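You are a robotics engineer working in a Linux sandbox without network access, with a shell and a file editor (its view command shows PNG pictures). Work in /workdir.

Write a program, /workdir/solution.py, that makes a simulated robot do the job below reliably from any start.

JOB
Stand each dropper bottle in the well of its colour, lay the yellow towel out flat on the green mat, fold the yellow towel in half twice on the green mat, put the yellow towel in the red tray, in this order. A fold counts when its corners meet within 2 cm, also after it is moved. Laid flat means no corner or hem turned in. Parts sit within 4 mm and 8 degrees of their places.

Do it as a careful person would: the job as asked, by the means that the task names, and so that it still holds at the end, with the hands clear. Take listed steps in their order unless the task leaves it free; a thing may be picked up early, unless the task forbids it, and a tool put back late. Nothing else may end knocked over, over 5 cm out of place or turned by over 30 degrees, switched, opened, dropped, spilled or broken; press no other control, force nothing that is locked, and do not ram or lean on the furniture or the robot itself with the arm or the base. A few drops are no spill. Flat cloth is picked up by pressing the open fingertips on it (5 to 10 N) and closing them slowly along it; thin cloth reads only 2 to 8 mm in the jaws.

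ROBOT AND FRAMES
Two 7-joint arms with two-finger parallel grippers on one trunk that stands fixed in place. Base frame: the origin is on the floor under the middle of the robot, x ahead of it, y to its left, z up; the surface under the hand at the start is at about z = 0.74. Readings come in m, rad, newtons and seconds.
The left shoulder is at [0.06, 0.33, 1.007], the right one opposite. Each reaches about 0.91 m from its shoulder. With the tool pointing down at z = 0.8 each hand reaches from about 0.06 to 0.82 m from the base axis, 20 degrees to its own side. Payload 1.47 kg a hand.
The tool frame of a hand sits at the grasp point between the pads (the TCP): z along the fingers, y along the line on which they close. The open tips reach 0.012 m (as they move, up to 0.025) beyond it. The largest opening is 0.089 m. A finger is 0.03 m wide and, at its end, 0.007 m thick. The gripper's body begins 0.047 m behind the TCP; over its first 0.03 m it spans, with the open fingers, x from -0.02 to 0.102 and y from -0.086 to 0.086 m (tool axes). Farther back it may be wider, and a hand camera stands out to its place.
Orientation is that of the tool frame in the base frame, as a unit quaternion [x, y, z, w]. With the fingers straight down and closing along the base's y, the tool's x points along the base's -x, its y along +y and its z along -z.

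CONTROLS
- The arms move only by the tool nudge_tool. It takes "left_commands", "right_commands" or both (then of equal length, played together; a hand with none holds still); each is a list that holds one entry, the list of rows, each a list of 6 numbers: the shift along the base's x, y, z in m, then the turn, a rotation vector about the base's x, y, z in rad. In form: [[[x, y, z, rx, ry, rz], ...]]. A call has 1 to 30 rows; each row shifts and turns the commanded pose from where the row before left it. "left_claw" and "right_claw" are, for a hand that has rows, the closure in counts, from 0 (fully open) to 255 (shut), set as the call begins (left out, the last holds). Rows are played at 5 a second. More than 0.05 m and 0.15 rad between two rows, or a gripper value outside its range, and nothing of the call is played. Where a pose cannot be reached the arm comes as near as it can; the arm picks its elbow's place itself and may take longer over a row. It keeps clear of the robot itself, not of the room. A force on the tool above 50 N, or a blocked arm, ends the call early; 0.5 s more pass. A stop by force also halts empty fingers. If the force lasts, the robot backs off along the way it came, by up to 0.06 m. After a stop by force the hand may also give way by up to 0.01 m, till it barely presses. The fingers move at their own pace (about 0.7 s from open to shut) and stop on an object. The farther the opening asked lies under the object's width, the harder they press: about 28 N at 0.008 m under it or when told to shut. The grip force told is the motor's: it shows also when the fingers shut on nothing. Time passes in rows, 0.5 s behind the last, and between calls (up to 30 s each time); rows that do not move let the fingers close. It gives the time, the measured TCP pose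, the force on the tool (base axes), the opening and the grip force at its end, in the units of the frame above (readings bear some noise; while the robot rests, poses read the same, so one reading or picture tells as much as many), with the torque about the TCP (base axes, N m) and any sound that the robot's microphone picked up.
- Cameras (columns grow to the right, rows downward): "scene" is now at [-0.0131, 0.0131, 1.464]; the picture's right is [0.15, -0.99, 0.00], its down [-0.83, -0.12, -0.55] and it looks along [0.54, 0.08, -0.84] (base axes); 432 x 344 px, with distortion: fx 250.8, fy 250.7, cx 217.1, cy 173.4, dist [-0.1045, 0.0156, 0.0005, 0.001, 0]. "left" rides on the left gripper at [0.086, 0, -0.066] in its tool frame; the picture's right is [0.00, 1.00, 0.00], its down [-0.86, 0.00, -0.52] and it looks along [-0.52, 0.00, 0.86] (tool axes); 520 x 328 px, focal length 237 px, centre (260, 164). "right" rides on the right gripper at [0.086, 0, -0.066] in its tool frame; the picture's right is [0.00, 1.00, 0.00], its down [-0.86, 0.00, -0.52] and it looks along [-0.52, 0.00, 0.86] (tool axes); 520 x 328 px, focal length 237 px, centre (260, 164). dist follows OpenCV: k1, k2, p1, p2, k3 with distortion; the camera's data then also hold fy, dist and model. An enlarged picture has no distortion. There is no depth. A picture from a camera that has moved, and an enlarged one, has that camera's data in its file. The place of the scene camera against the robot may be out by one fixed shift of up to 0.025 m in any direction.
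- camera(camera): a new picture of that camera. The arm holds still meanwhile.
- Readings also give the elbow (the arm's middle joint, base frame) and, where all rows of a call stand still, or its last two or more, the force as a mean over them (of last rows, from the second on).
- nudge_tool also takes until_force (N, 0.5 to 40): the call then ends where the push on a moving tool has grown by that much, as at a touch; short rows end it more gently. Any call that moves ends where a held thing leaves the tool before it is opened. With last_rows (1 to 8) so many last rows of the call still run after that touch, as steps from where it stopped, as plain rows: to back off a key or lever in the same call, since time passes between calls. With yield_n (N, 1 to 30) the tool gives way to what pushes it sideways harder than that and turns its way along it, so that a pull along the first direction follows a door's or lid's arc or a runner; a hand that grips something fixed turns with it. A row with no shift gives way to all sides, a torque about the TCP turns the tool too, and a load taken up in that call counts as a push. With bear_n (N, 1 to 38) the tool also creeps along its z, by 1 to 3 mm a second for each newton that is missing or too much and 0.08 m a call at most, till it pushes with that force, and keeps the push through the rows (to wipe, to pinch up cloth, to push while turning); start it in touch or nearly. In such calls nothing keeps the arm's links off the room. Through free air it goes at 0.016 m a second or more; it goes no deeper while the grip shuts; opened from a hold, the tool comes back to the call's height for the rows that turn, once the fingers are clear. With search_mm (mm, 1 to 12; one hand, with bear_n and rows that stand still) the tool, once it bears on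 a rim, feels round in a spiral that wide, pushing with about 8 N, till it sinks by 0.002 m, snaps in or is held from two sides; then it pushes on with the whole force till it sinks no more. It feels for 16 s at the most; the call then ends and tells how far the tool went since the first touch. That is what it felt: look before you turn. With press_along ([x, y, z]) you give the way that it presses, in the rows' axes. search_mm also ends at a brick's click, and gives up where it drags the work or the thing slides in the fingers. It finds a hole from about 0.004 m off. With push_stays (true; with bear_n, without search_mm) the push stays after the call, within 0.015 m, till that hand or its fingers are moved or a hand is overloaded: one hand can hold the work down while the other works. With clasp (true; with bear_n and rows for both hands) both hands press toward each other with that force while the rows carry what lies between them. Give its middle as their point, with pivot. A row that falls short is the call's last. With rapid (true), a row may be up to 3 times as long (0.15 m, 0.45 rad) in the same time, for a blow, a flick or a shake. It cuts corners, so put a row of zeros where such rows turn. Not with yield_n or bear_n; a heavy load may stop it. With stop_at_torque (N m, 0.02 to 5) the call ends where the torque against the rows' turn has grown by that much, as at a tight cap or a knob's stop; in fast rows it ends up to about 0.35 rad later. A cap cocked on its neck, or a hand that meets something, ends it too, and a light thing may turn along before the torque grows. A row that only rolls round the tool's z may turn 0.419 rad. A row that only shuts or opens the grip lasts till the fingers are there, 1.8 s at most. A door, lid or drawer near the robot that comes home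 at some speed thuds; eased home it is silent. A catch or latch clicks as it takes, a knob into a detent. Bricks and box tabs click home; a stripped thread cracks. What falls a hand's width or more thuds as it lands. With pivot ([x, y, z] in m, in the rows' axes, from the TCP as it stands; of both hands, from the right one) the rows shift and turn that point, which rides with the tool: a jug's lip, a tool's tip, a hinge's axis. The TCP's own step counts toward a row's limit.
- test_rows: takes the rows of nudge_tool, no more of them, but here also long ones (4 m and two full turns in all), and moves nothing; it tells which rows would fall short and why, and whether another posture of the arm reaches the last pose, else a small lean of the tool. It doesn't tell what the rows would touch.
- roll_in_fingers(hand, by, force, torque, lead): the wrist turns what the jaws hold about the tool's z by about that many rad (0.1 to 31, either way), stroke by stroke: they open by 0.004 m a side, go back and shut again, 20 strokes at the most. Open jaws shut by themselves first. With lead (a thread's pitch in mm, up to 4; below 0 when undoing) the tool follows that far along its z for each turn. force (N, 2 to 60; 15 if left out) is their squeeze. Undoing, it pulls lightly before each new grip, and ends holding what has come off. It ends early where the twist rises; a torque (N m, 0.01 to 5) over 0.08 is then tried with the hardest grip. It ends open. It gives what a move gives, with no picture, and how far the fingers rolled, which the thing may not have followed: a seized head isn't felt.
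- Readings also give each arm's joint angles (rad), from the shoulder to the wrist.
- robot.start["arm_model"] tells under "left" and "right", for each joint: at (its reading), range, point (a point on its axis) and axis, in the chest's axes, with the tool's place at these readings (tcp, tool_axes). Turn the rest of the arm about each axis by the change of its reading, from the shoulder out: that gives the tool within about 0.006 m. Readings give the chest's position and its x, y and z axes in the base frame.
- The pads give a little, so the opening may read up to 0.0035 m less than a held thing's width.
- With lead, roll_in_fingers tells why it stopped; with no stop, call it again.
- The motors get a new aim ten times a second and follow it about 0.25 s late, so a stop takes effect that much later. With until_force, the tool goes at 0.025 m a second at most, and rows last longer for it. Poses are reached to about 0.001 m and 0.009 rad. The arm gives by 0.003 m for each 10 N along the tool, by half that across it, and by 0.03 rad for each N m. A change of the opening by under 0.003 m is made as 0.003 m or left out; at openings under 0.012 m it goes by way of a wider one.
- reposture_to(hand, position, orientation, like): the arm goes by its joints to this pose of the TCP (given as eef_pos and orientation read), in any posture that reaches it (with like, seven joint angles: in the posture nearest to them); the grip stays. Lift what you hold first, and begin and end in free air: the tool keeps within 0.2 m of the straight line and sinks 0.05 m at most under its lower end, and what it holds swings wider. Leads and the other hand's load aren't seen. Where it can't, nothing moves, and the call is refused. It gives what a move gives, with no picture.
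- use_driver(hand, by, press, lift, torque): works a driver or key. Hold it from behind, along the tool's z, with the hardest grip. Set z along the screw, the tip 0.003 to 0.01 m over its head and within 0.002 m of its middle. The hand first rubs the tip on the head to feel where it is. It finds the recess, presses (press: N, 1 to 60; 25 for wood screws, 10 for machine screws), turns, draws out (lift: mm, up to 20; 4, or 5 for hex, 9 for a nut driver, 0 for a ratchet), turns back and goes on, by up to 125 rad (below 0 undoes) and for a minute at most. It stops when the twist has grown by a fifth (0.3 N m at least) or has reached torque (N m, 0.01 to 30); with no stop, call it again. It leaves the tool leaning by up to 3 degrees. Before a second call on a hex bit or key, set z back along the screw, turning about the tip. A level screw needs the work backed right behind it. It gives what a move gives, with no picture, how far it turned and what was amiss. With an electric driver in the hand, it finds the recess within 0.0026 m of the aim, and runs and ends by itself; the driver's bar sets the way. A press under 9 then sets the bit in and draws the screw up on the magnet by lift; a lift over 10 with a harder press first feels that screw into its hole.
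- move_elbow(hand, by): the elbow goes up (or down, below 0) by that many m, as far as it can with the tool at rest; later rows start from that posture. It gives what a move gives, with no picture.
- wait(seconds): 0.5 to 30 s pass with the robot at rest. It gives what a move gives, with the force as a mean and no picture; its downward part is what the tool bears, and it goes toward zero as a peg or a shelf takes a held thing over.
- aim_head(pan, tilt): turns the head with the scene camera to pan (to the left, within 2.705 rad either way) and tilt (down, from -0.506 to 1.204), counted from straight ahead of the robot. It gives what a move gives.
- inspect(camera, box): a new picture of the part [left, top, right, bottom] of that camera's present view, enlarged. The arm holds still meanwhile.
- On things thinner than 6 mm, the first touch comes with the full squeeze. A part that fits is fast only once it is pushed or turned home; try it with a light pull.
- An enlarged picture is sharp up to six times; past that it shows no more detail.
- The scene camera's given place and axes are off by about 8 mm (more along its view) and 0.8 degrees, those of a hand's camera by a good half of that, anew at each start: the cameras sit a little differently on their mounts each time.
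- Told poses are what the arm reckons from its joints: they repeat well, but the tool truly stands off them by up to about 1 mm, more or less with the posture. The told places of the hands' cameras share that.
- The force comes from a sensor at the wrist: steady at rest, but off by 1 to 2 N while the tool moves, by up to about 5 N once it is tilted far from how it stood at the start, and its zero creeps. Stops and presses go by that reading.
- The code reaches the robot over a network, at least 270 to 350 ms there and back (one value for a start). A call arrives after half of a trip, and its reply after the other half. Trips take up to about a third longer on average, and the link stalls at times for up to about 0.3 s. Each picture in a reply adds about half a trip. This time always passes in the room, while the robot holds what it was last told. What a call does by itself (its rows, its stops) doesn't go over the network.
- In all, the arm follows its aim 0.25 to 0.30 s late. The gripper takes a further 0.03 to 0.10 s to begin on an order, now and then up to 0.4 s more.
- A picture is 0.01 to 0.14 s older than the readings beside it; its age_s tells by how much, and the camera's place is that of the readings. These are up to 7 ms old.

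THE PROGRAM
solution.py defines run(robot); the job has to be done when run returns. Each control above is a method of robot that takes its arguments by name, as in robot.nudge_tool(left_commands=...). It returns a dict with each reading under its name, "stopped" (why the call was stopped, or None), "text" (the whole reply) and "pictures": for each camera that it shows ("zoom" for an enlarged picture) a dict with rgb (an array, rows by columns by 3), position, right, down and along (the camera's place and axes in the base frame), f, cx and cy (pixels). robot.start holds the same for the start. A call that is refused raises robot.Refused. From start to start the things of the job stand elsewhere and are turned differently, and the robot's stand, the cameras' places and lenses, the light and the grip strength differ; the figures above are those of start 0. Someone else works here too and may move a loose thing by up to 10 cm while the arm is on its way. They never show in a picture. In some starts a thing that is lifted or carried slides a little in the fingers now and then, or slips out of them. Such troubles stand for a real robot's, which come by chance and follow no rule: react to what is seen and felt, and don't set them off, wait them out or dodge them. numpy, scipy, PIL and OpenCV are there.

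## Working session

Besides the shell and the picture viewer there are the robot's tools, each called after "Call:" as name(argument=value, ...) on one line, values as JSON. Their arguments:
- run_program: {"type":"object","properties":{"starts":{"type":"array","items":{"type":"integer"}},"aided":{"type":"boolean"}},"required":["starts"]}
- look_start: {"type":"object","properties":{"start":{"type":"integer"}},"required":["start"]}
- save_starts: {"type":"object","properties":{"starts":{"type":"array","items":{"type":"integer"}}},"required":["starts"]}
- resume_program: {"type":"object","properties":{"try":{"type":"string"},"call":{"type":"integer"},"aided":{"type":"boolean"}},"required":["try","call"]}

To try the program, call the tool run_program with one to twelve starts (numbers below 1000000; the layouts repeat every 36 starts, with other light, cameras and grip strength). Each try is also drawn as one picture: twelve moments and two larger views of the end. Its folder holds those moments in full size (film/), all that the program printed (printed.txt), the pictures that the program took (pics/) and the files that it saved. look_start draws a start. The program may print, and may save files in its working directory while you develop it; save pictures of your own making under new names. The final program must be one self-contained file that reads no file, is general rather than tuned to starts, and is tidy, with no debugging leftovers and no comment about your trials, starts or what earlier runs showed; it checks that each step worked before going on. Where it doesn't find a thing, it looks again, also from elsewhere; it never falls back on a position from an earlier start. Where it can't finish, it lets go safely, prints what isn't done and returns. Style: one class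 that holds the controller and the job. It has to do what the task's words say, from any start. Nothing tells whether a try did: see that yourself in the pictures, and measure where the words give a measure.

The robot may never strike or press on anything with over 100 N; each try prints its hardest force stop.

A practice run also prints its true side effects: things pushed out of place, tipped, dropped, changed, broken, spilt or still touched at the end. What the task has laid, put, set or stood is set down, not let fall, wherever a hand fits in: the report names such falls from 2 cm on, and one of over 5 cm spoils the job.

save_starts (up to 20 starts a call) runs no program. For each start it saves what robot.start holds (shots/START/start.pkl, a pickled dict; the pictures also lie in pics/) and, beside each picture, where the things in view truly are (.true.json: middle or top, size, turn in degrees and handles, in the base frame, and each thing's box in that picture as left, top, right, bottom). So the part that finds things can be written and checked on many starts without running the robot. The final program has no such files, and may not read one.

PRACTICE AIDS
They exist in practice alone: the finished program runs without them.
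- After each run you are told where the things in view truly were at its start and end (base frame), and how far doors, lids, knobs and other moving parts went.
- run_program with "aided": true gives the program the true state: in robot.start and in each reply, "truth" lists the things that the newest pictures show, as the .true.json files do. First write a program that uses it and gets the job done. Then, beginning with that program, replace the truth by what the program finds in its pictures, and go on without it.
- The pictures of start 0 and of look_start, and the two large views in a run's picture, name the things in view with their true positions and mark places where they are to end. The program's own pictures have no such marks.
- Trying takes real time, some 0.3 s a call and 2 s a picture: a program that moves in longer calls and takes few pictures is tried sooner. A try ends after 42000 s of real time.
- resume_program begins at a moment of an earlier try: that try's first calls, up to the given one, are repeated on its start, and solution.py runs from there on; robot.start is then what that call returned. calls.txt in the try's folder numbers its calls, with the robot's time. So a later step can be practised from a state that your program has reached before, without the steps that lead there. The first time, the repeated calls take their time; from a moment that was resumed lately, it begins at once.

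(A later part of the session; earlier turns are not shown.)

```bash
cd /workdir; mkdir -p dev; cat > dev/montage.py <<'E'
import pickle, numpy as np, cv2, json
def load(s): return pickle.load(open(f'/workdir/shots/{s}/start.pkl','rb'))
for k in range(3):
    rows=[]
    for r in range(3):
        row=[]
        for c in range(4):
            s=k*12+r*4+c
            im=load(s)['pictures']['scene']['rgb'][:,:,::-1].copy()
            cv2.putText(im,str(s),(5,20),0,0.7,(0,255,255),2)
            row.append(im)
        rows.append(np.hstack(row))
    cv2.imwrite(f'/workdir/dev/m{k}.png',np.vstack(rows))
for s in range(36):
    things={}
    for cam in ('scene','left','right'):
        for t in json.load(open(f'/workdir/shots/{s}/pics/000_{cam}.true.json'))['things']:
            things.setdefault(t['name'],{}).update(t)
    d=load(s)
    print(s,'L',d['left_eef_pos'],'R',d['right_eef_pos'],d['head pan, tilt'],d['chest position'])
    b=[t for n,t in things.items() if 'dropper' in n]
    P=np.array([t['centre'] for t in b])
    D=np.linalg.norm(P[:,None,:2]-P[None,:,:2],axis=2)+np.eye(len(P))
    print('   bottles',len(b),'x',P[:,0].min(),P[:,0].max(),'y',P[:,1].min(),P[:,1].max(),'mind %.3f'%D.min(),set((tuple(t['size']),t['tilt'],tuple(t['foot_top_z'])) for t in b), [n.split()[0] for n in things if 'dropper' in n])
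    for n,t in things.items():
        if 'dropper' not in n: print('   ',{k:v for k,v in t.items() if k not in('box','corners')})
E
python3 dev/montage.py
```

```text
0 L [0.4495, 0.4299, 1.0908] R [0.4575, -0.0697, 1.0439] [0.147, 0.99] [-0.0002, 0.0, 1.0071]
   bottles 11 x 0.285 0.523 y 0.289 0.503 mind 0.051 {((0.025, 0.025, 0.077), 0, (0.74, 0.817))} ['red', 'orange', 'yellow', 'green', 'teal', 'blue', 'purple', 'pink', 'brown', 'black', 'white']
    {'name': 'yellow towel', 'centre': [0.359, -0.244, 0.759], 'top_z': 0.813, 'own_corners': [[0.313, -0.342, 0.742], [0.366, -0.305, 0.741], [0.362, -0.2, 0.741], [0.278, -0.277, 0.748]], 'lies_open': 0.18}
    {'name': 'green mat', 'top': [0.46, 0.075, 0.742], 'size': [0.36, 0.36], 'yaw': -90.0}
    {'name': 'red tray', 'top': [0.7, -0.244, 0.744], 'size': [0.216, 0.216, 0.028], 'yaw': -57.0, 'centre': [0.7, -0.244, 0.754], 'tilt': 0, 'foot_top_z': [0.74, 0.768]}
    {'name': 'bottle stand', 'centre': [0.58, 0.35, 0.767], 'size': [0.17, 0.138, 0.054], 'yaw': -90.0, 'tilt': 0, 'foot_top_z': [0.74, 0.794]}
1 L [0.3781, 0.2673, 1.0922] R [0.3778, -0.103, 1.0623] [0.101, 0.737] [-0.0001, 0.0001, 1.0071]
   bottles 11 x 0.402 0.733 y 0.246 0.437 mind 0.053 {((0.025, 0.025, 0.077), 0, (0.74, 0.817))} ['red', 'orange', 'yellow', 'green', 'teal', 'blue', 'purple', 'pink', 'brown', 'black', 'white']
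    {'name': 'yellow towel', 'centre': [0.51, -0.241, 0.759], 'top_z': 0.787, 'own_corners': [[0.429, -0.307, 0.741], [0.498, -0.282, 0.741], [0.526, -0.274, 0.786], [0.436, -0.213, 0.749]], 'lies_open': 0.21}
    {'name': 'green mat', 'top': [0.61, 0.025, 0.742], 'size': [0.36, 0.36], 'yaw': -90.0}
    {'name': 'red tray', 'top': [0.794, -0.308, 0.744], 'size': [0.208, 0.208], 'yaw': -61.0}
2 L [0.5043, 0.3549, 1.0026] R [0.4535, -0.0924, 1.0467] [0.093, 0.881] [-0.0002, -0.0001, 1.007]
   bottles 11 x 0.446 0.707 y 0.233 0.435 mind 0.051 {((0.025, 0.025, 0.077), 0, (0.74, 0.817))} ['red', 'orange', 'yellow', 'green', 'teal', 'blue', 'purple', 'pink', 'brown', 'black', 'white']
    {'name': 'yellow towel', 'centre': [0.511, -0.268, 0.758], 'top_z': 0.787, 'own_corners': [[0.422, -0.332, 0.741], [0.493, -0.307, 0.741], [0.529, -0.272, 0.786], [0.415, -0.262, 0.77]], 'lies_open': 0.22}
    {'name': 'green mat', 'top': [0.61, 0.025, 0.742], 'size': [0.36, 0.36], 'yaw': -90.0}
    {'name': 'red tray', 'top': [0.797, -0.317, 0.744], 'size': [0.208, 0.208], 'yaw': -68.0}
    {'name': 'bottle stand', 'centre': [0.73, 0.3, 0.767], 'size': [0.17, 0.138, 0.054], 'yaw': -90.0, 'tilt': 0, 'foot_top_z': [0.74, 0.794]}
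3 L [0.3825, 0.2606, 1.0641] R [0.3882, -0.0501, 1.0697] [0.12, 0.948] [0.0, -0.0001, 1.007]
   bottles 11 x 0.332 0.637 y 0.245 0.43 mind 0.051 {((0.025, 0.025, 0.077), 0, (0.74, 0.817))} ['red', 'orange', 'yellow', 'green', 'teal', 'blue', 'purple', 'pink', 'brown', 'black', 'white']
    {'name': 'yellow towel', 'centre': [0.404, -0.219, 0.758], 'top_z': 0.804, 'own_corners': [[0.319, -0.287, 0.741], [0.387, -0.262, 0.741], [0.425, -0.241, 0.792], [0.327, -0.19, 0.755]], 'lies_open': 0.19}
    {'name': 'green mat', 'top': [0.51, 0.025, 0.742], 'size': [0.36, 0.36], 'yaw': -90.0}
    {'name': 'red tray', 'top': [0.65, -0.285, 0.744], 'size': [0.208, 0.208], 'yaw': -90.0}
    {'name': 'bottle stand', 'centre': [0.63, 0.3, 0.767], 'size': [0.17, 0.138, 0.054], 'yaw': -90.0, 'tilt': 0, 'foot_top_z': [0.74, 0.794]}
4 L [0.409, 0.3437, 1.0407] R [0.4585, -0.0627, 1.0092] [0.129, 0.822] [-0.0, -0.0001, 1.0069]
   bottles 11 x 0.468 0.763 y 0.325 0.557 mind 0.056 {((0.025, 0.025, 0.077), 0, (0.74, 0.817))} ['red', 'orange', 'yellow', 'green', 'teal', 'blue', 'purple', 'pink', 'brown', 'black', 'white']
    {'name': 'yellow towel', 'centre': [0.57, -0.155, 0.758], 'top_z': 0.788, 'own_corners': [[0.481, -0.218, 0.741], [0.548, -0.2, 0.741], [0.58, -0.161, 0.785], [0.488, -0.13, 0.77]], 'lies_open': 0.21}
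    {'name': 'green mat', 'top': [0.66, 0.125, 0.742], 'size': [0.36, 0.36], 'yaw': -90.0}
    {'name': 'red tray', 'top': [0.841, -0.21, 0.744], 'size': [0.208, 0.208], 'yaw': -76.0}
5 L [0.428, 0.2989, 1.0542] R [0.3904, -0.0321, 1.0903] [0.019, 1.037] [-0.0001, -0.0001, 1.0066]
   bottles 11 x 0.209 0.537 y 0.239 0.418 mind 0.057 {((0.025, 0.025, 0.077), 0, (0.74, 0.817))} ['red', 'orange', 'yellow', 'green', 'teal', 'blue', 'purple', 'pink', 'brown', 'black', 'white']
    {'name': 'yellow towel', 'centre': [0.317, -0.28, 0.756], 'top_z': 0.79, 'own_corners': [[0.242, -0.353, 0.741], [0.305, -0.321, 0.741], [0.329, -0.268, 0.79], [0.219, -0.265, 0.747]], 'lies_open': 0.2}
    {'name': 'green mat', 'top': [0.41, 0.025, 0.742], 'size': [0.36, 0.36], 'yaw': -90.0}
    {'name': 'red tray', 'top': [0.58, -0.315, 0.744], 'size': [0.208, 0.208], 'yaw': -95.0}
    {'name': 'bottle stand', 'centre': [0.53, 0.3, 0.767], 'size': [0.17, 0.138, 0.054], 'yaw': -90.0, 'tilt': 0, 'foot_top_z': [0.74, 0.794]}
6 L [0.3751, 0.271, 1.0977] R [0.4602, -0.0496, 1.0428] [0.187, 0.838] [-0.0001, -0.0001, 1.0072]
   bottles 11 x 0.416 0.581 y 0.275 0.507 mind 0.046 {((0.025, 0.025, 0.077), 0, (0.74, 0.817))} ['red', 'orange', 'yellow', 'green', 'teal', 'blue', 'purple', 'pink', 'brown', 'black', 'white']
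    {'name': 'yellow towel', 'centre': [0.515, -0.177, 0.758], 'top_z': 0.8, 'own_corners': [[0.456, -0.272, 0.741], [0.517, -0.233, 0.741], [0.519, -0.157, 0.769], [0.452, -0.13, 0.759]], 'lies_open': 0.2}
    {'name': 'green mat', 'top': [0.61, 0.125, 0.742], 'size': [0.36, 0.36], 'yaw': -90.0}
    {'name': 'red tray', 'top': [0.812, -0.208, 0.744], 'size': [0.208, 0.208], 'yaw': -84.0}
7 L [0.4467, 0.282, 0.9959] R [0.3849, -0.0727, 1.0533] [0.106, 0.852] [0.0, -0.0, 1.007]
   bottles 11 x 0.473 0.687 y 0.299 0.485 mind 0.058 {((0.025, 0.025, 0.077), 0, (0.74, 0.817))} ['red', 'orange', 'yellow', 'green', 'teal', 'blue', 'purple', 'pink', 'brown', 'black', 'white']
    {'name': 'yellow towel', 'centre': [0.565, -0.231, 0.755], 'top_z': 0.788, 'own_corners': [[0.474, -0.314, 0.741], [0.545, -0.3, 0.741], [0.596, -0.176, 0.741], [0.468, -0.229, 0.742]], 'lies_open': 0.26}
    {'name': 'green mat', 'top': [0.66, 0.075, 0.742], 'size': [0.36, 0.36], 'yaw': -90.0}
    {'name': 'red tray', 'top': [0.823, -0.279, 0.744], 'size': [0.208, 0.208], 'yaw': -83.0}
    {'name': 'bottle stand', 'centre': [0.78, 0.35, 0.767], 'size': [0.17, 0.138, 0.054], 'yaw': -90.0, 'tilt': 0, 'foot_top_z': [0.74, 0.794]}
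8 L [0.4722, 0.3482, 1.0471] R [0.4401, -0.1443, 1.0512] [0.061, 0.874] [-0.0001, 0.0001, 1.0069]
   bottles 11 x 0.421 0.773 y 0.24 0.424 mind 0.052 {((0.025, 0.025, 0.077), 0, (0.74, 0.817))} ['red', 'orange', 'yellow', 'green', 'teal', 'blue', 'purple', 'pink', 'brown', 'black', 'white']
    {'name': 'yellow towel', 'centre': [0.496, -0.256, 0.755], 'top_z': 0.784, 'own_corners': [[0.433, -0.358, 0.743], [0.5, -0.327, 0.743], [0.511, -0.214, 0.741], [0.4, -0.252, 0.741]], 'lies_open': 0.25}
    {'name': 'green mat', 'top': [0.61, 0.025, 0.742], 'size': [0.36, 0.36], 'yaw': -90.0}
    {'name': 'red tray', 'top': [0.842, -0.269, 0.744], 'size': [0.208, 0.208], 'yaw': -66.0}
    {'name': 'bottle stand', 'centre': [0.73, 0.3, 0.767], 'size': [0.17, 0.138, 0.054], 'yaw': -90.0, 'tilt': 0, 'foot_top_z': [0.74, 0.794]}
9 L [0.4304, 0.3161, 1.0561] R [0.4607, -0.0456, 1.0238] [0.145, 0.96] [-0.0001, -0.0001, 1.0071]
   bottles 11 x 0.327 0.674 y 0.251 0.436 mind 0.053 {((0.025, 0.025, 0.077), 0, (0.74, 0.817))} ['red', 'orange', 'yellow', 'green', 'teal', 'blue', 'purple', 'pink', 'brown', 'black', 'white']
    {'name': 'yellow towel', 'centre': [0.395, -0.234, 0.76], 'top_z': 0.811, 'own_corners': [[0.317, -0.318, 0.741], [0.381, -0.286, 0.741], [0.411, -0.199, 0.741], [0.303, -0.208, 0.781]], 'lies_open': 0.2}
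    {'name': 'green mat', 'top': [0.51, 0.025, 0.742], 'size': [0.36, 0.36], 'yaw': -90.0}
    {'name': 'red tray', 'top': [0.712, -0.293, 0.744], 'size': [0.216, 0.216, 0.028], 'yaw': -88.0, 'centre': [0.712, -0.293, 0.754], 'tilt': 0, 'foot_top_z': [0.74, 0.768]}
    {'name': 'bottle stand', 'centre': [0.63, 0.3, 0.767], 'size': [0.17, 0.138, 0.054], 'yaw': -90.0, 'tilt': 0, 'foot_top_z': [0.74, 0.794]}
10 L [0.4707, 0.2519, 1.0099] R [0.5301, -0.0985, 0.9909] [0.066, 0.956] [0.0, 0.0, 1.007]
   bottles 11 x 0.305 0.582 y 0.245 0.443 mind 0.045 {((0.025, 0.025, 0.077), 0, (0.74, 0.817))} ['red', 'orange', 'yellow', 'green', 'teal', 'blue', 'purple', 'pink', 'brown', 'black', 'white']
    {'name': 'yellow towel', 'centre': [0.412, -0.269, 0.759], 'top_z': 0.812, 'own_corners': [[0.319, -0.329, 0.742], [0.388, -0.326, 0.741], [0.434, -0.228, 0.741], [0.316, -0.225, 0.752]], 'lies_open': 0.19}
    {'name': 'green mat', 'top': [0.51, 0.025, 0.742], 'size': [0.36, 0.36], 'yaw': -90.0}
    {'name': 'red tray', 'top': [0.664, -0.307, 0.744], 'size': [0.216, 0.216, 0.028], 'yaw': -97.0, 'centre': [0.664, -0.307, 0.754], 'tilt': 0, 'foot_top_z': [0.74, 0.768]}
    {'name': 'bottle stand', 'centre': [0.63, 0.3, 0.767], 'size': [0.17, 0.138, 0.054], 'yaw': -90.0, 'tilt': 0, 'foot_top_z': [0.74, 0.794]}
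11 L [0.4023, 0.3256, 1.0352] R [0.4604, -0.0497, 1.0357] [0.169, 0.93] [0.0001, -0.0001, 1.0071]
   bottles 11 x 0.386 0.663 y 0.29 0.492 mind 0.045 {((0.025, 0.025, 0.077), 0, (0.74, 0.817))} ['red', 'orange', 'yellow', 'green', 'teal', 'blue', 'purple', 'pink', 'brown', 'black', 'white']
    {'name': 'yellow towel', 'centre': [0.439, -0.233, 0.758], 'top_z': 0.792, 'own_corners': [[0.396, -0.337, 0.741], [0.46, -0.301, 0.745], [0.441, -0.199, 0.741], [0.354, -0.272, 0.749]], 'lies_open': 0.23}
    {'name': 'green mat', 'top': [0.56, 0.075, 0.742], 'size': [0.36, 0.36], 'yaw': -90.0}
    {'name': 'red tray', 'top': [0.735, -0.246, 0.744], 'size': [0.216, 0.216, 0.028], 'yaw': -75.0, 'centre': [0.735, -0.246, 0.754], 'tilt': 0, 'foot_top_z': [0.74, 0.768]}
    {'name': 'bottle stand', 'centre': [0.68, 0.35, 0.767], 'size': [0.17, 0.138, 0.054], 'yaw': -90.0, 'tilt': 0, 'foot_top_z': [0.74, 0.794]}
12 L [0.3913, 0.2466, 1.0638] R [0.4425, -0.1363, 1.035] [0.019, 0.963] [-0.0001, -0.0001, 1.0068]
   bottles 11 x 0.317 0.522 y 0.227 0.44 mind 0.047 {((0.025, 0.025, 0.077), 0, (0.74, 0.817))} ['red', 'orange', 'yellow', 'green', 'teal', 'blue', 'purple', 'pink', 'brown', 'black', 'white']
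    {'name': 'yellow towel', 'centre': [0.406, -0.256, 0.76], 'top_z': 0.807, 'own_corners': [[0.325, -0.334, 0.742], [0.402, -0.314, 0.742], [0.42, -0.21, 0.741], [0.305, -0.234, 0.75]], 'lies_open': 0.19}
    {'name': 'green mat', 'top': [0.51, 0.025, 0.742], 'size': [0.36, 0.36], 'yaw': -90.0}
    {'name': 'red tray', 'top': [0.701, -0.312, 0.744], 'size': [0.216, 0.216, 0.028], 'yaw': -72.0, 'centre': [0.701, -0.312, 0.754], 'tilt': 0, 'foot_top_z': [0.74, 0.768]}
    {'name': 'bottle stand', 'centre': [0.63, 0.3, 0.767], 'size': [0.17, 0.138, 0.054], 'yaw': -90.0, 'tilt': 0, 'foot_top_z': [0.74, 0.794]}
13 L [0.3936, 0.2428, 1.0999] R [0.4525, -0.1004, 1.008] [0.014, 0.665] [-0.0003, -0.0001, 1.007]
   bottles 11 x 0.472 0.675 y 0.302 0.49 mind 0.049 {((0.025, 0.025, 0.077), 0, (0.74, 0.817))} ['red', 'orange', 'yellow', 'green', 'teal', 'blue', 'purple', 'pink', 'brown', 'black', 'white']
    {'name': 'yellow towel', 'centre': [0.568, -0.209, 0.757], 'top_z': 0.789, 'own_corners': [[0.484, -0.278, 0.741], [0.549, -0.254, 0.741], [0.61, -0.249, 0.744], [0.485, -0.185, 0.757]], 'lies_open': 0.23}
    {'name': 'green mat', 'top': [0.66, 0.075, 0.742], 'size': [0.36, 0.36], 'yaw': -90.0}
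    {'name': 'red tray', 'top': [0.877, -0.232, 0.744], 'size': [0.208, 0.208], 'yaw': -72.0}
14 L [0.4177, 0.3429, 1.0302] R [0.4608, -0.0423, 1.0022] [-0.002, 1.038] [-0.0002, 0.0001, 1.0069]
   bottles 11 x 0.207 0.41 y 0.187 0.422 mind 0.048 {((0.025, 0.025, 0.077), 0, (0.74, 0.817))} ['red', 'orange', 'yellow', 'green', 'teal', 'blue', 'purple', 'pink', 'brown', 'black', 'white']
    {'name': 'yellow towel', 'centre': [0.302, -0.298, 0.763], 'top_z': 0.834, 'own_corners': [[0.248, -0.404, 0.741], [0.316, -0.358, 0.746], [0.308, -0.25, 0.741], [0.205, -0.321, 0.78]], 'lies_open': 0.19}
    {'name': 'green mat', 'top': [0.41, 0.025, 0.742], 'size': [0.36, 0.36], 'yaw': -90.0}
    {'name': 'red tray', 'top': [0.573, -0.305, 0.744], 'size': [0.216, 0.216, 0.028], 'yaw': -104.0, 'centre': [0.573, -0.305, 0.754], 'tilt': 0, 'foot_top_z': [0.74, 0.768]}
    {'name': 'bottle stand', 'centre': [0.53, 0.3, 0.767], 'size': [0.17, 0.138, 0.054], 'yaw': -90.0, 'tilt': 0, 'foot_top_z': [0.74, 0.794]}
15 L [0.4163, 0.3241, 1.0753] R [0.4531, -0.0954, 1.0259] [0.047, 0.956] [0.0, -0.0001, 1.007]
   bottles 11 x 0.298 0.5 y 0.242 0.439 mind 0.049 {((0.025, 0.025, 0.077), 0, (0.74, 0.817))} ['red', 'orange', 'yellow', 'green', 'teal', 'blue', 'purple', 'pink', 'brown', 'black', 'white']
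    {'name': 'yellow towel', 'centre': [0.389, -0.285, 0.761], 'top_z': 0.812, 'own_corners': [[0.341, -0.391, 0.745], [0.399, -0.349, 0.741], [0.402, -0.236, 0.741], [0.286, -0.3, 0.756]], 'lies_open': 0.19}
    {'name': 'green mat', 'top': [0.51, 0.025, 0.742], 'size': [0.36, 0.36], 'yaw': -90.0}
    {'name': 'red tray', 'top': [0.725, -0.293, 0.744], 'size': [0.216, 0.216, 0.028], 'yaw': -92.0, 'centre': [0.725, -0.293, 0.754], 'tilt': 0, 'foot_top_z': [0.74, 0.768]}
    {'name': 'bottle stand', 'centre': [0.63, 0.3, 0.767], 'size': [0.17, 0.138, 0.054], 'yaw': -90.0, 'tilt': 0, 'foot_top_z': [0.74, 0.794]}
16 L [0.3926, 0.2455, 1.0605] R [0.4496, -0.1094, 1.0069] [0.065, 0.873] [-0.0001, -0.0001, 1.0069]
   bottles 11 x 0.421 0.697 y 0.296 0.481 mind 0.051 {((0.025, 0.025, 0.077), 0, (0.74, 0.817))} ['red', 'orange', 'yellow', 'green', 'teal', 'blue', 'purple', 'pink', 'brown', 'black', 'white']
    {'name': 'yellow towel', 'centre': [0.518, -0.213, 0.757], 'top_z': 0.789, 'own_corners': [[0.424, -0.29, 0.741], [0.493, -0.282, 0.742], [0.546, -0.162, 0.741], [0.428, -0.192, 0.741]], 'lies_open': 0.25}
    {'name': 'green mat', 'top': [0.61, 0.075, 0.742], 'size': [0.36, 0.36], 'yaw': -90.0}
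    {'name': 'red tray', 'top': [0.769, -0.259, 0.744], 'size': [0.216, 0.216, 0.028], 'yaw': -79.0, 'centre': [0.769, -0.259, 0.754], 'tilt': 0, 'foot_top_z': [0.74, 0.768]}
17 L [0.416, 0.203, 1.0166] R [0.4407, -0.1414, 0.997] [0.066, 0.848] [0.0, 0.0, 1.0072]
   bottles 11 x 0.473 0.672 y 0.227 0.436 mind 0.051 {((0.025, 0.025, 0.077), 0, (0.74, 0.817))} ['red', 'orange', 'yellow', 'green', 'teal', 'blue', 'purple', 'pink', 'brown', 'black', 'white']
    {'name': 'yellow towel', 'centre': [0.551, -0.275, 0.755], 'top_z': 0.777, 'own_corners': [[0.453, -0.335, 0.741], [0.526, -0.321, 0.741], [0.565, -0.272, 0.766], [0.476, -0.249, 0.764]], 'lies_open': 0.22}
    {'name': 'green mat', 'top': [0.66, 0.025, 0.742], 'size': [0.36, 0.36], 'yaw': -90.0}
    {'name': 'red tray', 'top': [0.844, -0.307, 0.744], 'size': [0.208, 0.208], 'yaw': -90.0}
18 L [0.4767, 0.2408, 1.0057] R [0.3795, -0.0969, 1.0842] [0.187, 0.929] [-0.0, 0.0001, 1.0071]
   bottles 11 x 0.531 0.829 y 0.238 0.434 mind 0.052 {((0.025, 0.025, 0.077), 0, (0.74, 0.817))} ['red', 'orange', 'yellow', 'green', 'teal', 'blue', 'purple', 'pink', 'brown', 'black', 'white']
    {'name': 'yellow towel', 'centre': [0.61, -0.271, 0.758], 'top_z': 0.797, 'own_corners': [[0.53, -0.353, 0.741], [0.611, -0.285, 0.741], [0.617, -0.291, 0.797], [0.512, -0.256, 0.741]], 'lies_open': 0.21}
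    {'name': 'green mat', 'top': [0.71, 0.025, 0.742], 'size': [0.36, 0.36], 'yaw': -90.0}
    {'name': 'red tray', 'top': [0.896, -0.296, 0.744], 'size': [0.208, 0.208], 'yaw': -82.0}
    {'name': 'bottle stand', 'centre': [0.83, 0.3, 0.767], 'size': [0.17, 0.138, 0.054], 'yaw': -90.0, 'tilt': 0, 'foot_top_z': [0.74, 0.794]}
19 L [0.371, 0.2765, 1.0694] R [0.3893, -0.0482, 1.0721] [0.133, 0.859] [0.0001, -0.0002, 1.0068]
   bottles 11 x 0.451 0.735 y 0.29 0.497 mind 0.048 {((0.025, 0.025, 0.077), 0, (0.74, 0.817))} ['red', 'orange', 'yellow', 'green', 'teal', 'blue', 'purple', 'pink', 'brown', 'black', 'white']
    {'name': 'yellow towel', 'centre': [0.509, -0.189, 0.756], 'top_z': 0.799, 'own_corners': [[0.448, -0.288, 0.741], [0.511, -0.251, 0.741], [0.505, -0.154, 0.758], [0.422, -0.208, 0.76]], 'lies_open': 0.22}
    {'name': 'green mat', 'top': [0.61, 0.075, 0.742], 'size': [0.36, 0.36], 'yaw': -90.0}
    {'name': 'red tray', 'top': [0.806, -0.253, 0.744], 'size': [0.208, 0.208], 'yaw': -80.0}
20 L [0.4744, 0.4206, 1.0719] R [0.3903, -0.0318, 1.0522] [0.127, 0.888] [-0.0, 0.0, 1.0069]
   bottles 11 x 0.426 0.688 y 0.268 0.489 mind 0.054 {((0.025, 0.025, 0.077), 0, (0.74, 0.817))} ['red', 'orange', 'yellow', 'green', 'teal', 'blue', 'purple', 'pink', 'brown', 'black', 'white']
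    {'name': 'yellow towel', 'centre': [0.498, -0.175, 0.76], 'top_z': 0.808, 'own_corners': [[0.434, -0.267, 0.741], [0.492, -0.236, 0.741], [0.519, -0.138, 0.741], [0.402, -0.15, 0.753]], 'lies_open': 0.19}
    {'name': 'green mat', 'top': [0.61, 0.075, 0.742], 'size': [0.36, 0.36], 'yaw': -90.0}
    {'name': 'red tray', 'top': [0.762, -0.233, 0.744], 'size': [0.208, 0.208], 'yaw': -88.0}
    {'name': 'bottle stand', 'centre': [0.73, 0.35, 0.767], 'size': [0.17, 0.138, 0.054], 'yaw': -90.0, 'tilt': 0, 'foot_top_z': [0.74, 0.794]}
21 L [0.4249, 0.2447, 1.0997] R [0.3814, -0.0899, 1.086] [0.091, 0.876] [0.0, -0.0, 1.0072]
   bottles 11 x 0.422 0.736 y 0.248 0.44 mind 0.049 {((0.025, 0.025, 0.077), 0, (0.74, 0.817))} ['red', 'orange', 'yellow', 'green', 'teal', 'blue', 'purple', 'pink', 'brown', 'black', 'white']
    {'name': 'yellow towel', 'centre': [0.499, -0.229, 0.759], 'top_z': 0.8, 'own_corners': [[0.418, -0.311, 0.741], [0.481, -0.296, 0.742], [0.538, -0.167, 0.741], [0.401, -0.235, 0.765]], 'lies_open': 0.22}
    {'name': 'green mat', 'top': [0.61, 0.025, 0.742], 'size': [0.36, 0.36], 'yaw': -90.0}
    {'name': 'red tray', 'top': [0.756, -0.298, 0.744], 'size': [0.208, 0.208], 'yaw': -86.0}
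22 L [0.4647, 0.4346, 1.0626] R [0.4845, -0.1081, 1.0134] [0.138, 0.885] [-0.0002, -0.0001, 1.007]
   bottles 11 x 0.409 0.614 y 0.288 0.492 mind 0.051 {((0.025, 0.025, 0.077), 0, (0.74, 0.817))} ['red', 'orange', 'yellow', 'green', 'teal', 'blue', 'purple', 'pink', 'brown', 'black', 'white']
    {'name': 'yellow towel', 'centre': [0.513, -0.241, 0.757], 'top_z': 0.788, 'own_corners': [[0.415, -0.29, 0.741], [0.488, -0.283, 0.741], [0.521, -0.235, 0.778], [0.426, -0.201, 0.741]], 'lies_open': 0.22}
    {'name': 'green mat', 'top': [0.61, 0.075, 0.742], 'size': [0.36, 0.36], 'yaw': -90.0}
    {'name': 'red tray', 'top': [0.787, -0.269, 0.744], 'size': [0.216, 0.216, 0.028], 'yaw': -116.0, 'centre': [0.787, -0.269, 0.754], 'tilt': 0, 'foot_top_z': [0.74, 0.768]}
    {'name': 'bottle stand', 'centre': [0.73, 0.35, 0.767], 'size': [0.17, 0.138, 0.054], 'yaw': -90.0, 'tilt': 0, 'foot_top_z': [0.74, 0.794]}
23 L [0.4902, 0.2389, 1.011] R [0.4958, -0.0943, 1.0458] [0.251, 0.681] [0.0001, 0.0, 1.007]
   bottles 11 x 0.472 0.678 y 0.23 0.41 mind 0.054 {((0.025, 0.025, 0.077), 0, (0.74, 0.817))} ['red', 'orange', 'yellow', 'green', 'teal', 'blue', 'purple', 'pink', 'brown', 'black', 'white']
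    {'name': 'yellow towel', 'centre': [0.572, -0.218, 0.759], 'top_z': 0.79, 'own_corners': [[0.497, -0.291, 0.741], [0.561, -0.259, 0.741], [0.583, -0.218, 0.787], [0.494, -0.196, 0.759]], 'lies_open': 0.21}
    {'name': 'green mat', 'top': [0.66, 0.025, 0.742], 'size': [0.36, 0.36], 'yaw': -90.0}
    {'name': 'red tray', 'top': [0.847, -0.286, 0.744], 'size': [0.208, 0.208], 'yaw': -72.0}
    {'name': 'bottle stand', 'centre': [0.78, 0.3, 0.767], 'size': [0.17, 0.138, 0.054], 'yaw': -90.0, 'tilt': 0, 'foot_top_z': [0.74, 0.794]}
24 L [0.4241, 0.3441, 1.0155] R [0.3911, -0.0258, 1.0716] [0.258, 0.979] [-0.0, 0.0, 1.007]
   bottles 11 x 0.326 0.586 y 0.32 0.538 mind 0.048 {((0.025, 0.025, 0.077), 0, (0.74, 0.817))} ['red', 'orange', 'yellow', 'green', 'teal', 'blue', 'purple', 'pink', 'brown', 'black', 'white']
    {'name': 'yellow towel', 'centre': [0.385, -0.158, 0.757], 'top_z': 0.785, 'own_corners': [[0.324, -0.256, 0.741], [0.387, -0.231, 0.741], [0.402, -0.121, 0.741], [0.292, -0.133, 0.741]], 'lies_open': 0.23}
    {'name': 'green mat', 'top': [0.51, 0.125, 0.742], 'size': [0.36, 0.36], 'yaw': -90.0}
    {'name': 'red tray', 'top': [0.772, -0.169, 0.744], 'size': [0.208, 0.208], 'yaw': -57.0}
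    {'name': 'bottle stand', 'centre': [0.63, 0.4, 0.767], 'size': [0.17, 0.138, 0.054], 'yaw': -90.0, 'tilt': 0, 'foot_top_z': [0.74, 0.794]}
25 L [0.5119, 0.3517, 1.0196] R [0.3723, -0.1227, 1.0904] [0.061, 0.883] [-0.0001, -0.0001, 1.007]
   bottles 11 x 0.417 0.74 y 0.249 0.433 mind 0.044 {((0.025, 0.025, 0.077), 0, (0.74, 0.817))} ['red', 'orange', 'yellow', 'green', 'teal', 'blue', 'purple', 'pink', 'brown', 'black', 'white']
    {'name': 'yellow towel', 'centre': [0.505, -0.243, 0.76], 'top_z': 0.802, 'own_corners': [[0.45, -0.342, 0.742], [0.51, -0.301, 0.743], [0.508, -0.198, 0.741], [0.443, -0.206, 0.742]], 'lies_open': 0.18}
    {'name': 'green mat', 'top': [0.61, 0.025, 0.742], 'size': [0.36, 0.36], 'yaw': -90.0}
    {'name': 'red tray', 'top': [0.801, -0.301, 0.744], 'size': [0.208, 0.208], 'yaw': -93.0}
    {'name': 'bottle stand', 'centre': [0.73, 0.3, 0.767], 'size': [0.17, 0.138, 0.054], 'yaw': -90.0, 'tilt': 0, 'foot_top_z': [0.74, 0.794]}
26 L [0.5117, 0.283, 0.9924] R [0.3846, -0.0737, 1.0742] [0.126, 0.883] [0.0, -0.0001, 1.0069]
   bottles 11 x 0.425 0.603 y 0.218 0.448 mind 0.049 {((0.025, 0.025, 0.077), 0, (0.74, 0.817))} ['red', 'orange', 'yellow', 'green', 'teal', 'blue', 'purple', 'pink', 'brown', 'black', 'white']
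    {'name': 'yellow towel', 'centre': [0.519, -0.306, 0.757], 'top_z': 0.794, 'own_corners': [[0.445, -0.381, 0.741], [0.509, -0.351, 0.741], [0.542, -0.316, 0.794], [0.42, -0.306, 0.767]], 'lies_open': 0.21}
    {'name': 'green mat', 'top': [0.61, 0.025, 0.742], 'size': [0.36, 0.36], 'yaw': -90.0}
    {'name': 'red tray', 'top': [0.787, -0.314, 0.744], 'size': [0.208, 0.208], 'yaw': -97.0}
    {'name': 'bottle stand', 'centre': [0.73, 0.3, 0.767], 'size': [0.17, 0.138, 0.054], 'yaw': -90.0, 'tilt': 0, 'foot_top_z': [0.74, 0.794]}
27 L [0.421, 0.3283, 1.0163] R [0.3852, -0.0717, 1.0909] [0.138, 0.927] [0.0001, 0.0, 1.0072]
   bottles 11 x 0.374 0.668 y 0.309 0.484 mind 0.051 {((0.025, 0.025, 0.077), 0, (0.74, 0.817))} ['red', 'orange', 'yellow', 'green', 'teal', 'blue', 'purple', 'pink', 'brown', 'black', 'white']
    {'name': 'yellow towel', 'centre': [0.446, -0.206, 0.759], 'top_z': 0.808, 'own_corners': [[0.366, -0.288, 0.742], [0.431, -0.263, 0.741], [0.459, -0.165, 0.756], [0.347, -0.188, 0.76]], 'lies_open': 0.2}
    {'name': 'green mat', 'top': [0.56, 0.075, 0.742], 'size': [0.36, 0.36], 'yaw': -90.0}
    {'name': 'red tray', 'top': [0.703, -0.245, 0.744], 'size': [0.208, 0.208], 'yaw': -89.0}
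    {'name': 'bottle stand', 'centre': [0.68, 0.35, 0.767], 'size': [0.17, 0.138, 0.054], 'yaw': -90.0, 'tilt': 0, 'foot_top_z': [0.74, 0.794]}
28 L [0.4483, 0.29, 1.0276] R [0.3736, -0.1205, 1.08] [0.01, 0.89] [0.0, -0.0001, 1.007]
   bottles 11 x 0.421 0.707 y 0.238 0.439 mind 0.049 {((0.025, 0.025, 0.077), 0, (0.74, 0.817))} ['red', 'orange', 'yellow', 'green', 'teal', 'blue', 'purple', 'pink', 'brown', 'black', 'white']
    {'name': 'yellow towel', 'centre': [0.501, -0.275, 0.761], 'top_z': 0.807, 'own_corners': [[0.412, -0.342, 0.742], [0.477, -0.334, 0.748], [0.528, -0.228, 0.741], [0.402, -0.266, 0.77]], 'lies_open': 0.19}
    {'name': 'green mat', 'top': [0.61, 0.025, 0.742], 'size': [0.36, 0.36], 'yaw': -90.0}
    {'name': 'red tray', 'top': [0.786, -0.314, 0.744], 'size': [0.208, 0.208], 'yaw': -92.0}
    {'name': 'bottle stand', 'centre': [0.73, 0.3, 0.767], 'size': [0.17, 0.138, 0.054], 'yaw': -90.0, 'tilt': 0, 'foot_top_z': [0.74, 0.794]}
29 L [0.4089, 0.2168, 1.0311] R [0.4533, -0.0915, 1.0378] [0.042, 0.885] [0.0001, -0.0, 1.0069]
   bottles 11 x 0.408 0.751 y 0.196 0.443 mind 0.059 {((0.025, 0.025, 0.077), 0, (0.74, 0.817))} ['red', 'orange', 'yellow', 'green', 'teal', 'blue', 'purple', 'pink', 'brown', 'black', 'white']
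    {'name': 'yellow towel', 'centre': [0.493, -0.236, 0.76], 'top_z': 0.817, 'own_corners': [[0.419, -0.321, 0.741], [0.482, -0.295, 0.741], [0.498, -0.193, 0.741], [0.395, -0.213, 0.765]], 'lies_open': 0.19}
    {'name': 'green mat', 'top': [0.61, 0.025, 0.742], 'size': [0.36, 0.36], 'yaw': -90.0}
    {'name': 'red tray', 'top': [0.761, -0.315, 0.744], 'size': [0.208, 0.208], 'yaw': -82.0}
    {'name': 'bottle stand', 'centre': [0.73, 0.3, 0.767], 'size': [0.17, 0.138, 0.054], 'yaw': -90.0, 'tilt': 0, 'foot_top_z': [0.74, 0.794]}
30 L [0.4702, 0.2984, 1.0016] R [0.4408, -0.1413, 1.0635] [0.038, 0.925] [-0.0, 0.0001, 1.0071]
   bottles 11 x 0.365 0.573 y 0.222 0.436 mind 0.047 {((0.025, 0.025, 0.077), 0, (0.74, 0.817))} ['red', 'orange', 'yellow', 'green', 'teal', 'blue', 'purple', 'pink', 'brown', 'black', 'white']
    {'name': 'yellow towel', 'centre': [0.438, -0.22, 0.759], 'top_z': 0.817, 'own_corners': [[0.362, -0.3, 0.741], [0.427, -0.273, 0.741], [0.457, -0.178, 0.741], [0.335, -0.205, 0.772]], 'lies_open': 0.18}
    {'name': 'green mat', 'top': [0.56, 0.025, 0.742], 'size': [0.36, 0.36], 'yaw': -90.0}
    {'name': 'red tray', 'top': [0.763, -0.296, 0.744], 'size': [0.208, 0.208], 'yaw': -65.0}
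    {'name': 'bottle stand', 'centre': [0.68, 0.3, 0.767], 'size': [0.17, 0.138, 0.054], 'yaw': -90.0, 'tilt': 0, 'foot_top_z': [0.74, 0.794]}
31 L [0.3916, 0.246, 1.0637] R [0.451, -0.1035, 1.0514] [0.056, 0.876] [0.0, 0.0, 1.0069]
   bottles 11 x 0.406 0.779 y 0.221 0.438 mind 0.060 {((0.025, 0.025, 0.077), 0, (0.74, 0.817))} ['red', 'orange', 'yellow', 'green', 'teal', 'blue', 'purple', 'pink', 'brown', 'black', 'white']
    {'name': 'yellow towel', 'centre': [0.514, -0.235, 0.754], 'top_z': 0.788, 'own_corners': [[0.457, -0.339, 0.741], [0.519, -0.309, 0.745], [0.52, -0.147, 0.743], [0.418, -0.261, 0.747]], 'lies_open': 0.27}
    {'name': 'green mat', 'top': [0.61, 0.025, 0.742], 'size': [0.36, 0.36], 'yaw': -90.0}
    {'name': 'red tray', 'top': [0.819, -0.286, 0.744], 'size': [0.208, 0.208], 'yaw': -58.0}
32 L [0.4563, 0.2775, 1.0091] R [0.4546, -0.0879, 1.0109] [0.073, 0.944] [-0.0, 0.0001, 1.007]
   bottles 11 x 0.315 0.595 y 0.252 0.441 mind 0.054 {((0.025, 0.025, 0.077), 0, (0.74, 0.817))} ['red', 'orange', 'yellow', 'green', 'teal', 'blue', 'purple', 'pink', 'brown', 'black', 'white']
    {'name': 'yellow towel', 'centre': [0.417, -0.265, 0.762], 'top_z': 0.819, 'own_corners': [[0.324, -0.328, 0.741], [0.392, -0.325, 0.741], [0.43, -0.227, 0.741], [0.32, -0.264, 0.755]], 'lies_open': 0.18}
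    {'name': 'green mat', 'top': [0.51, 0.025, 0.742], 'size': [0.36, 0.36], 'yaw': -90.0}
    {'name': 'red tray', 'top': [0.752, -0.288, 0.744], 'size': [0.216, 0.216, 0.028], 'yaw': -69.0, 'centre': [0.752, -0.288, 0.754], 'tilt': 0, 'foot_top_z': [0.74, 0.768]}
    {'name': 'bottle stand', 'centre': [0.63, 0.3, 0.767], 'size': [0.17, 0.138, 0.054], 'yaw': -90.0, 'tilt': 0, 'foot_top_z': [0.74, 0.794]}
33 L [0.3983, 0.2358, 1.0652] R [0.4502, -0.107, 1.0068] [-0.009, 0.855] [-0.0001, 0.0001, 1.0072]
   bottles 11 x 0.452 0.737 y 0.182 0.456 mind 0.056 {((0.025, 0.025, 0.077), 0, (0.74, 0.817))} ['red', 'orange', 'yellow', 'green', 'teal', 'blue', 'purple', 'pink', 'brown', 'black', 'white']
    {'name': 'yellow towel', 'centre': [0.546, -0.278, 0.758], 'top_z': 0.809, 'own_corners': [[0.472, -0.356, 0.741], [0.538, -0.325, 0.741], [0.56, -0.288, 0.785], [0.438, -0.276, 0.758]], 'lies_open': 0.2}
    {'name': 'green mat', 'top': [0.66, 0.025, 0.742], 'size': [0.36, 0.36], 'yaw': -90.0}
    {'name': 'red tray', 'top': [0.816, -0.295, 0.744], 'size': [0.208, 0.208], 'yaw': -84.0}
34 L [0.5061, 0.3932, 0.998] R [0.4592, -0.0582, 1.0461] [0.162, 0.922] [-0.0, -0.0, 1.0071]
   bottles 11 x 0.337 0.614 y 0.281 0.493 mind 0.052 {((0.025, 0.025, 0.077), 0, (0.74, 0.817))} ['red', 'orange', 'yellow', 'green', 'teal', 'blue', 'purple', 'pink', 'brown', 'black', 'white']
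    {'name': 'yellow towel', 'centre': [0.453, -0.206, 0.758], 'top_z': 0.795, 'own_corners': [[0.376, -0.297, 0.741], [0.45, -0.272, 0.747], [0.483, -0.152, 0.741], [0.355, -0.215, 0.773]], 'lies_open': 0.23}
    {'name': 'green mat', 'top': [0.56, 0.075, 0.742], 'size': [0.36, 0.36], 'yaw': -90.0}
    {'name': 'red tray', 'top': [0.797, -0.246, 0.744], 'size': [0.208, 0.208], 'yaw': -67.0}
    {'name': 'bottle stand', 'centre': [0.68, 0.35, 0.767], 'size': [0.17, 0.138, 0.054], 'yaw': -90.0, 'tilt': 0, 'foot_top_z': [0.74, 0.794]}
35 L [0.4065, 0.2214, 1.079] R [0.3875, -0.0561, 1.0773] [0.051, 0.869] [-0.0, -0.0001, 1.007]
   bottles 11 x 0.417 0.624 y 0.239 0.431 mind 0.046 {((0.025, 0.025, 0.077), 0, (0.74, 0.817))} ['red', 'orange', 'yellow', 'green', 'teal', 'blue', 'purple', 'pink', 'brown', 'black', 'white']
    {'name': 'yellow towel', 'centre': [0.505, -0.241, 0.756], 'top_z': 0.788, 'own_corners': [[0.462, -0.352, 0.741], [0.52, -0.31, 0.741], [0.491, -0.189, 0.741], [0.409, -0.266, 0.743]], 'lies_open': 0.24}
    {'name': 'green mat', 'top': [0.61, 0.025, 0.742], 'size': [0.36, 0.36], 'yaw': -90.0}
    {'name': 'red tray', 'top': [0.824, -0.297, 0.744], 'size': [0.208, 0.208], 'yaw': -64.0}
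```

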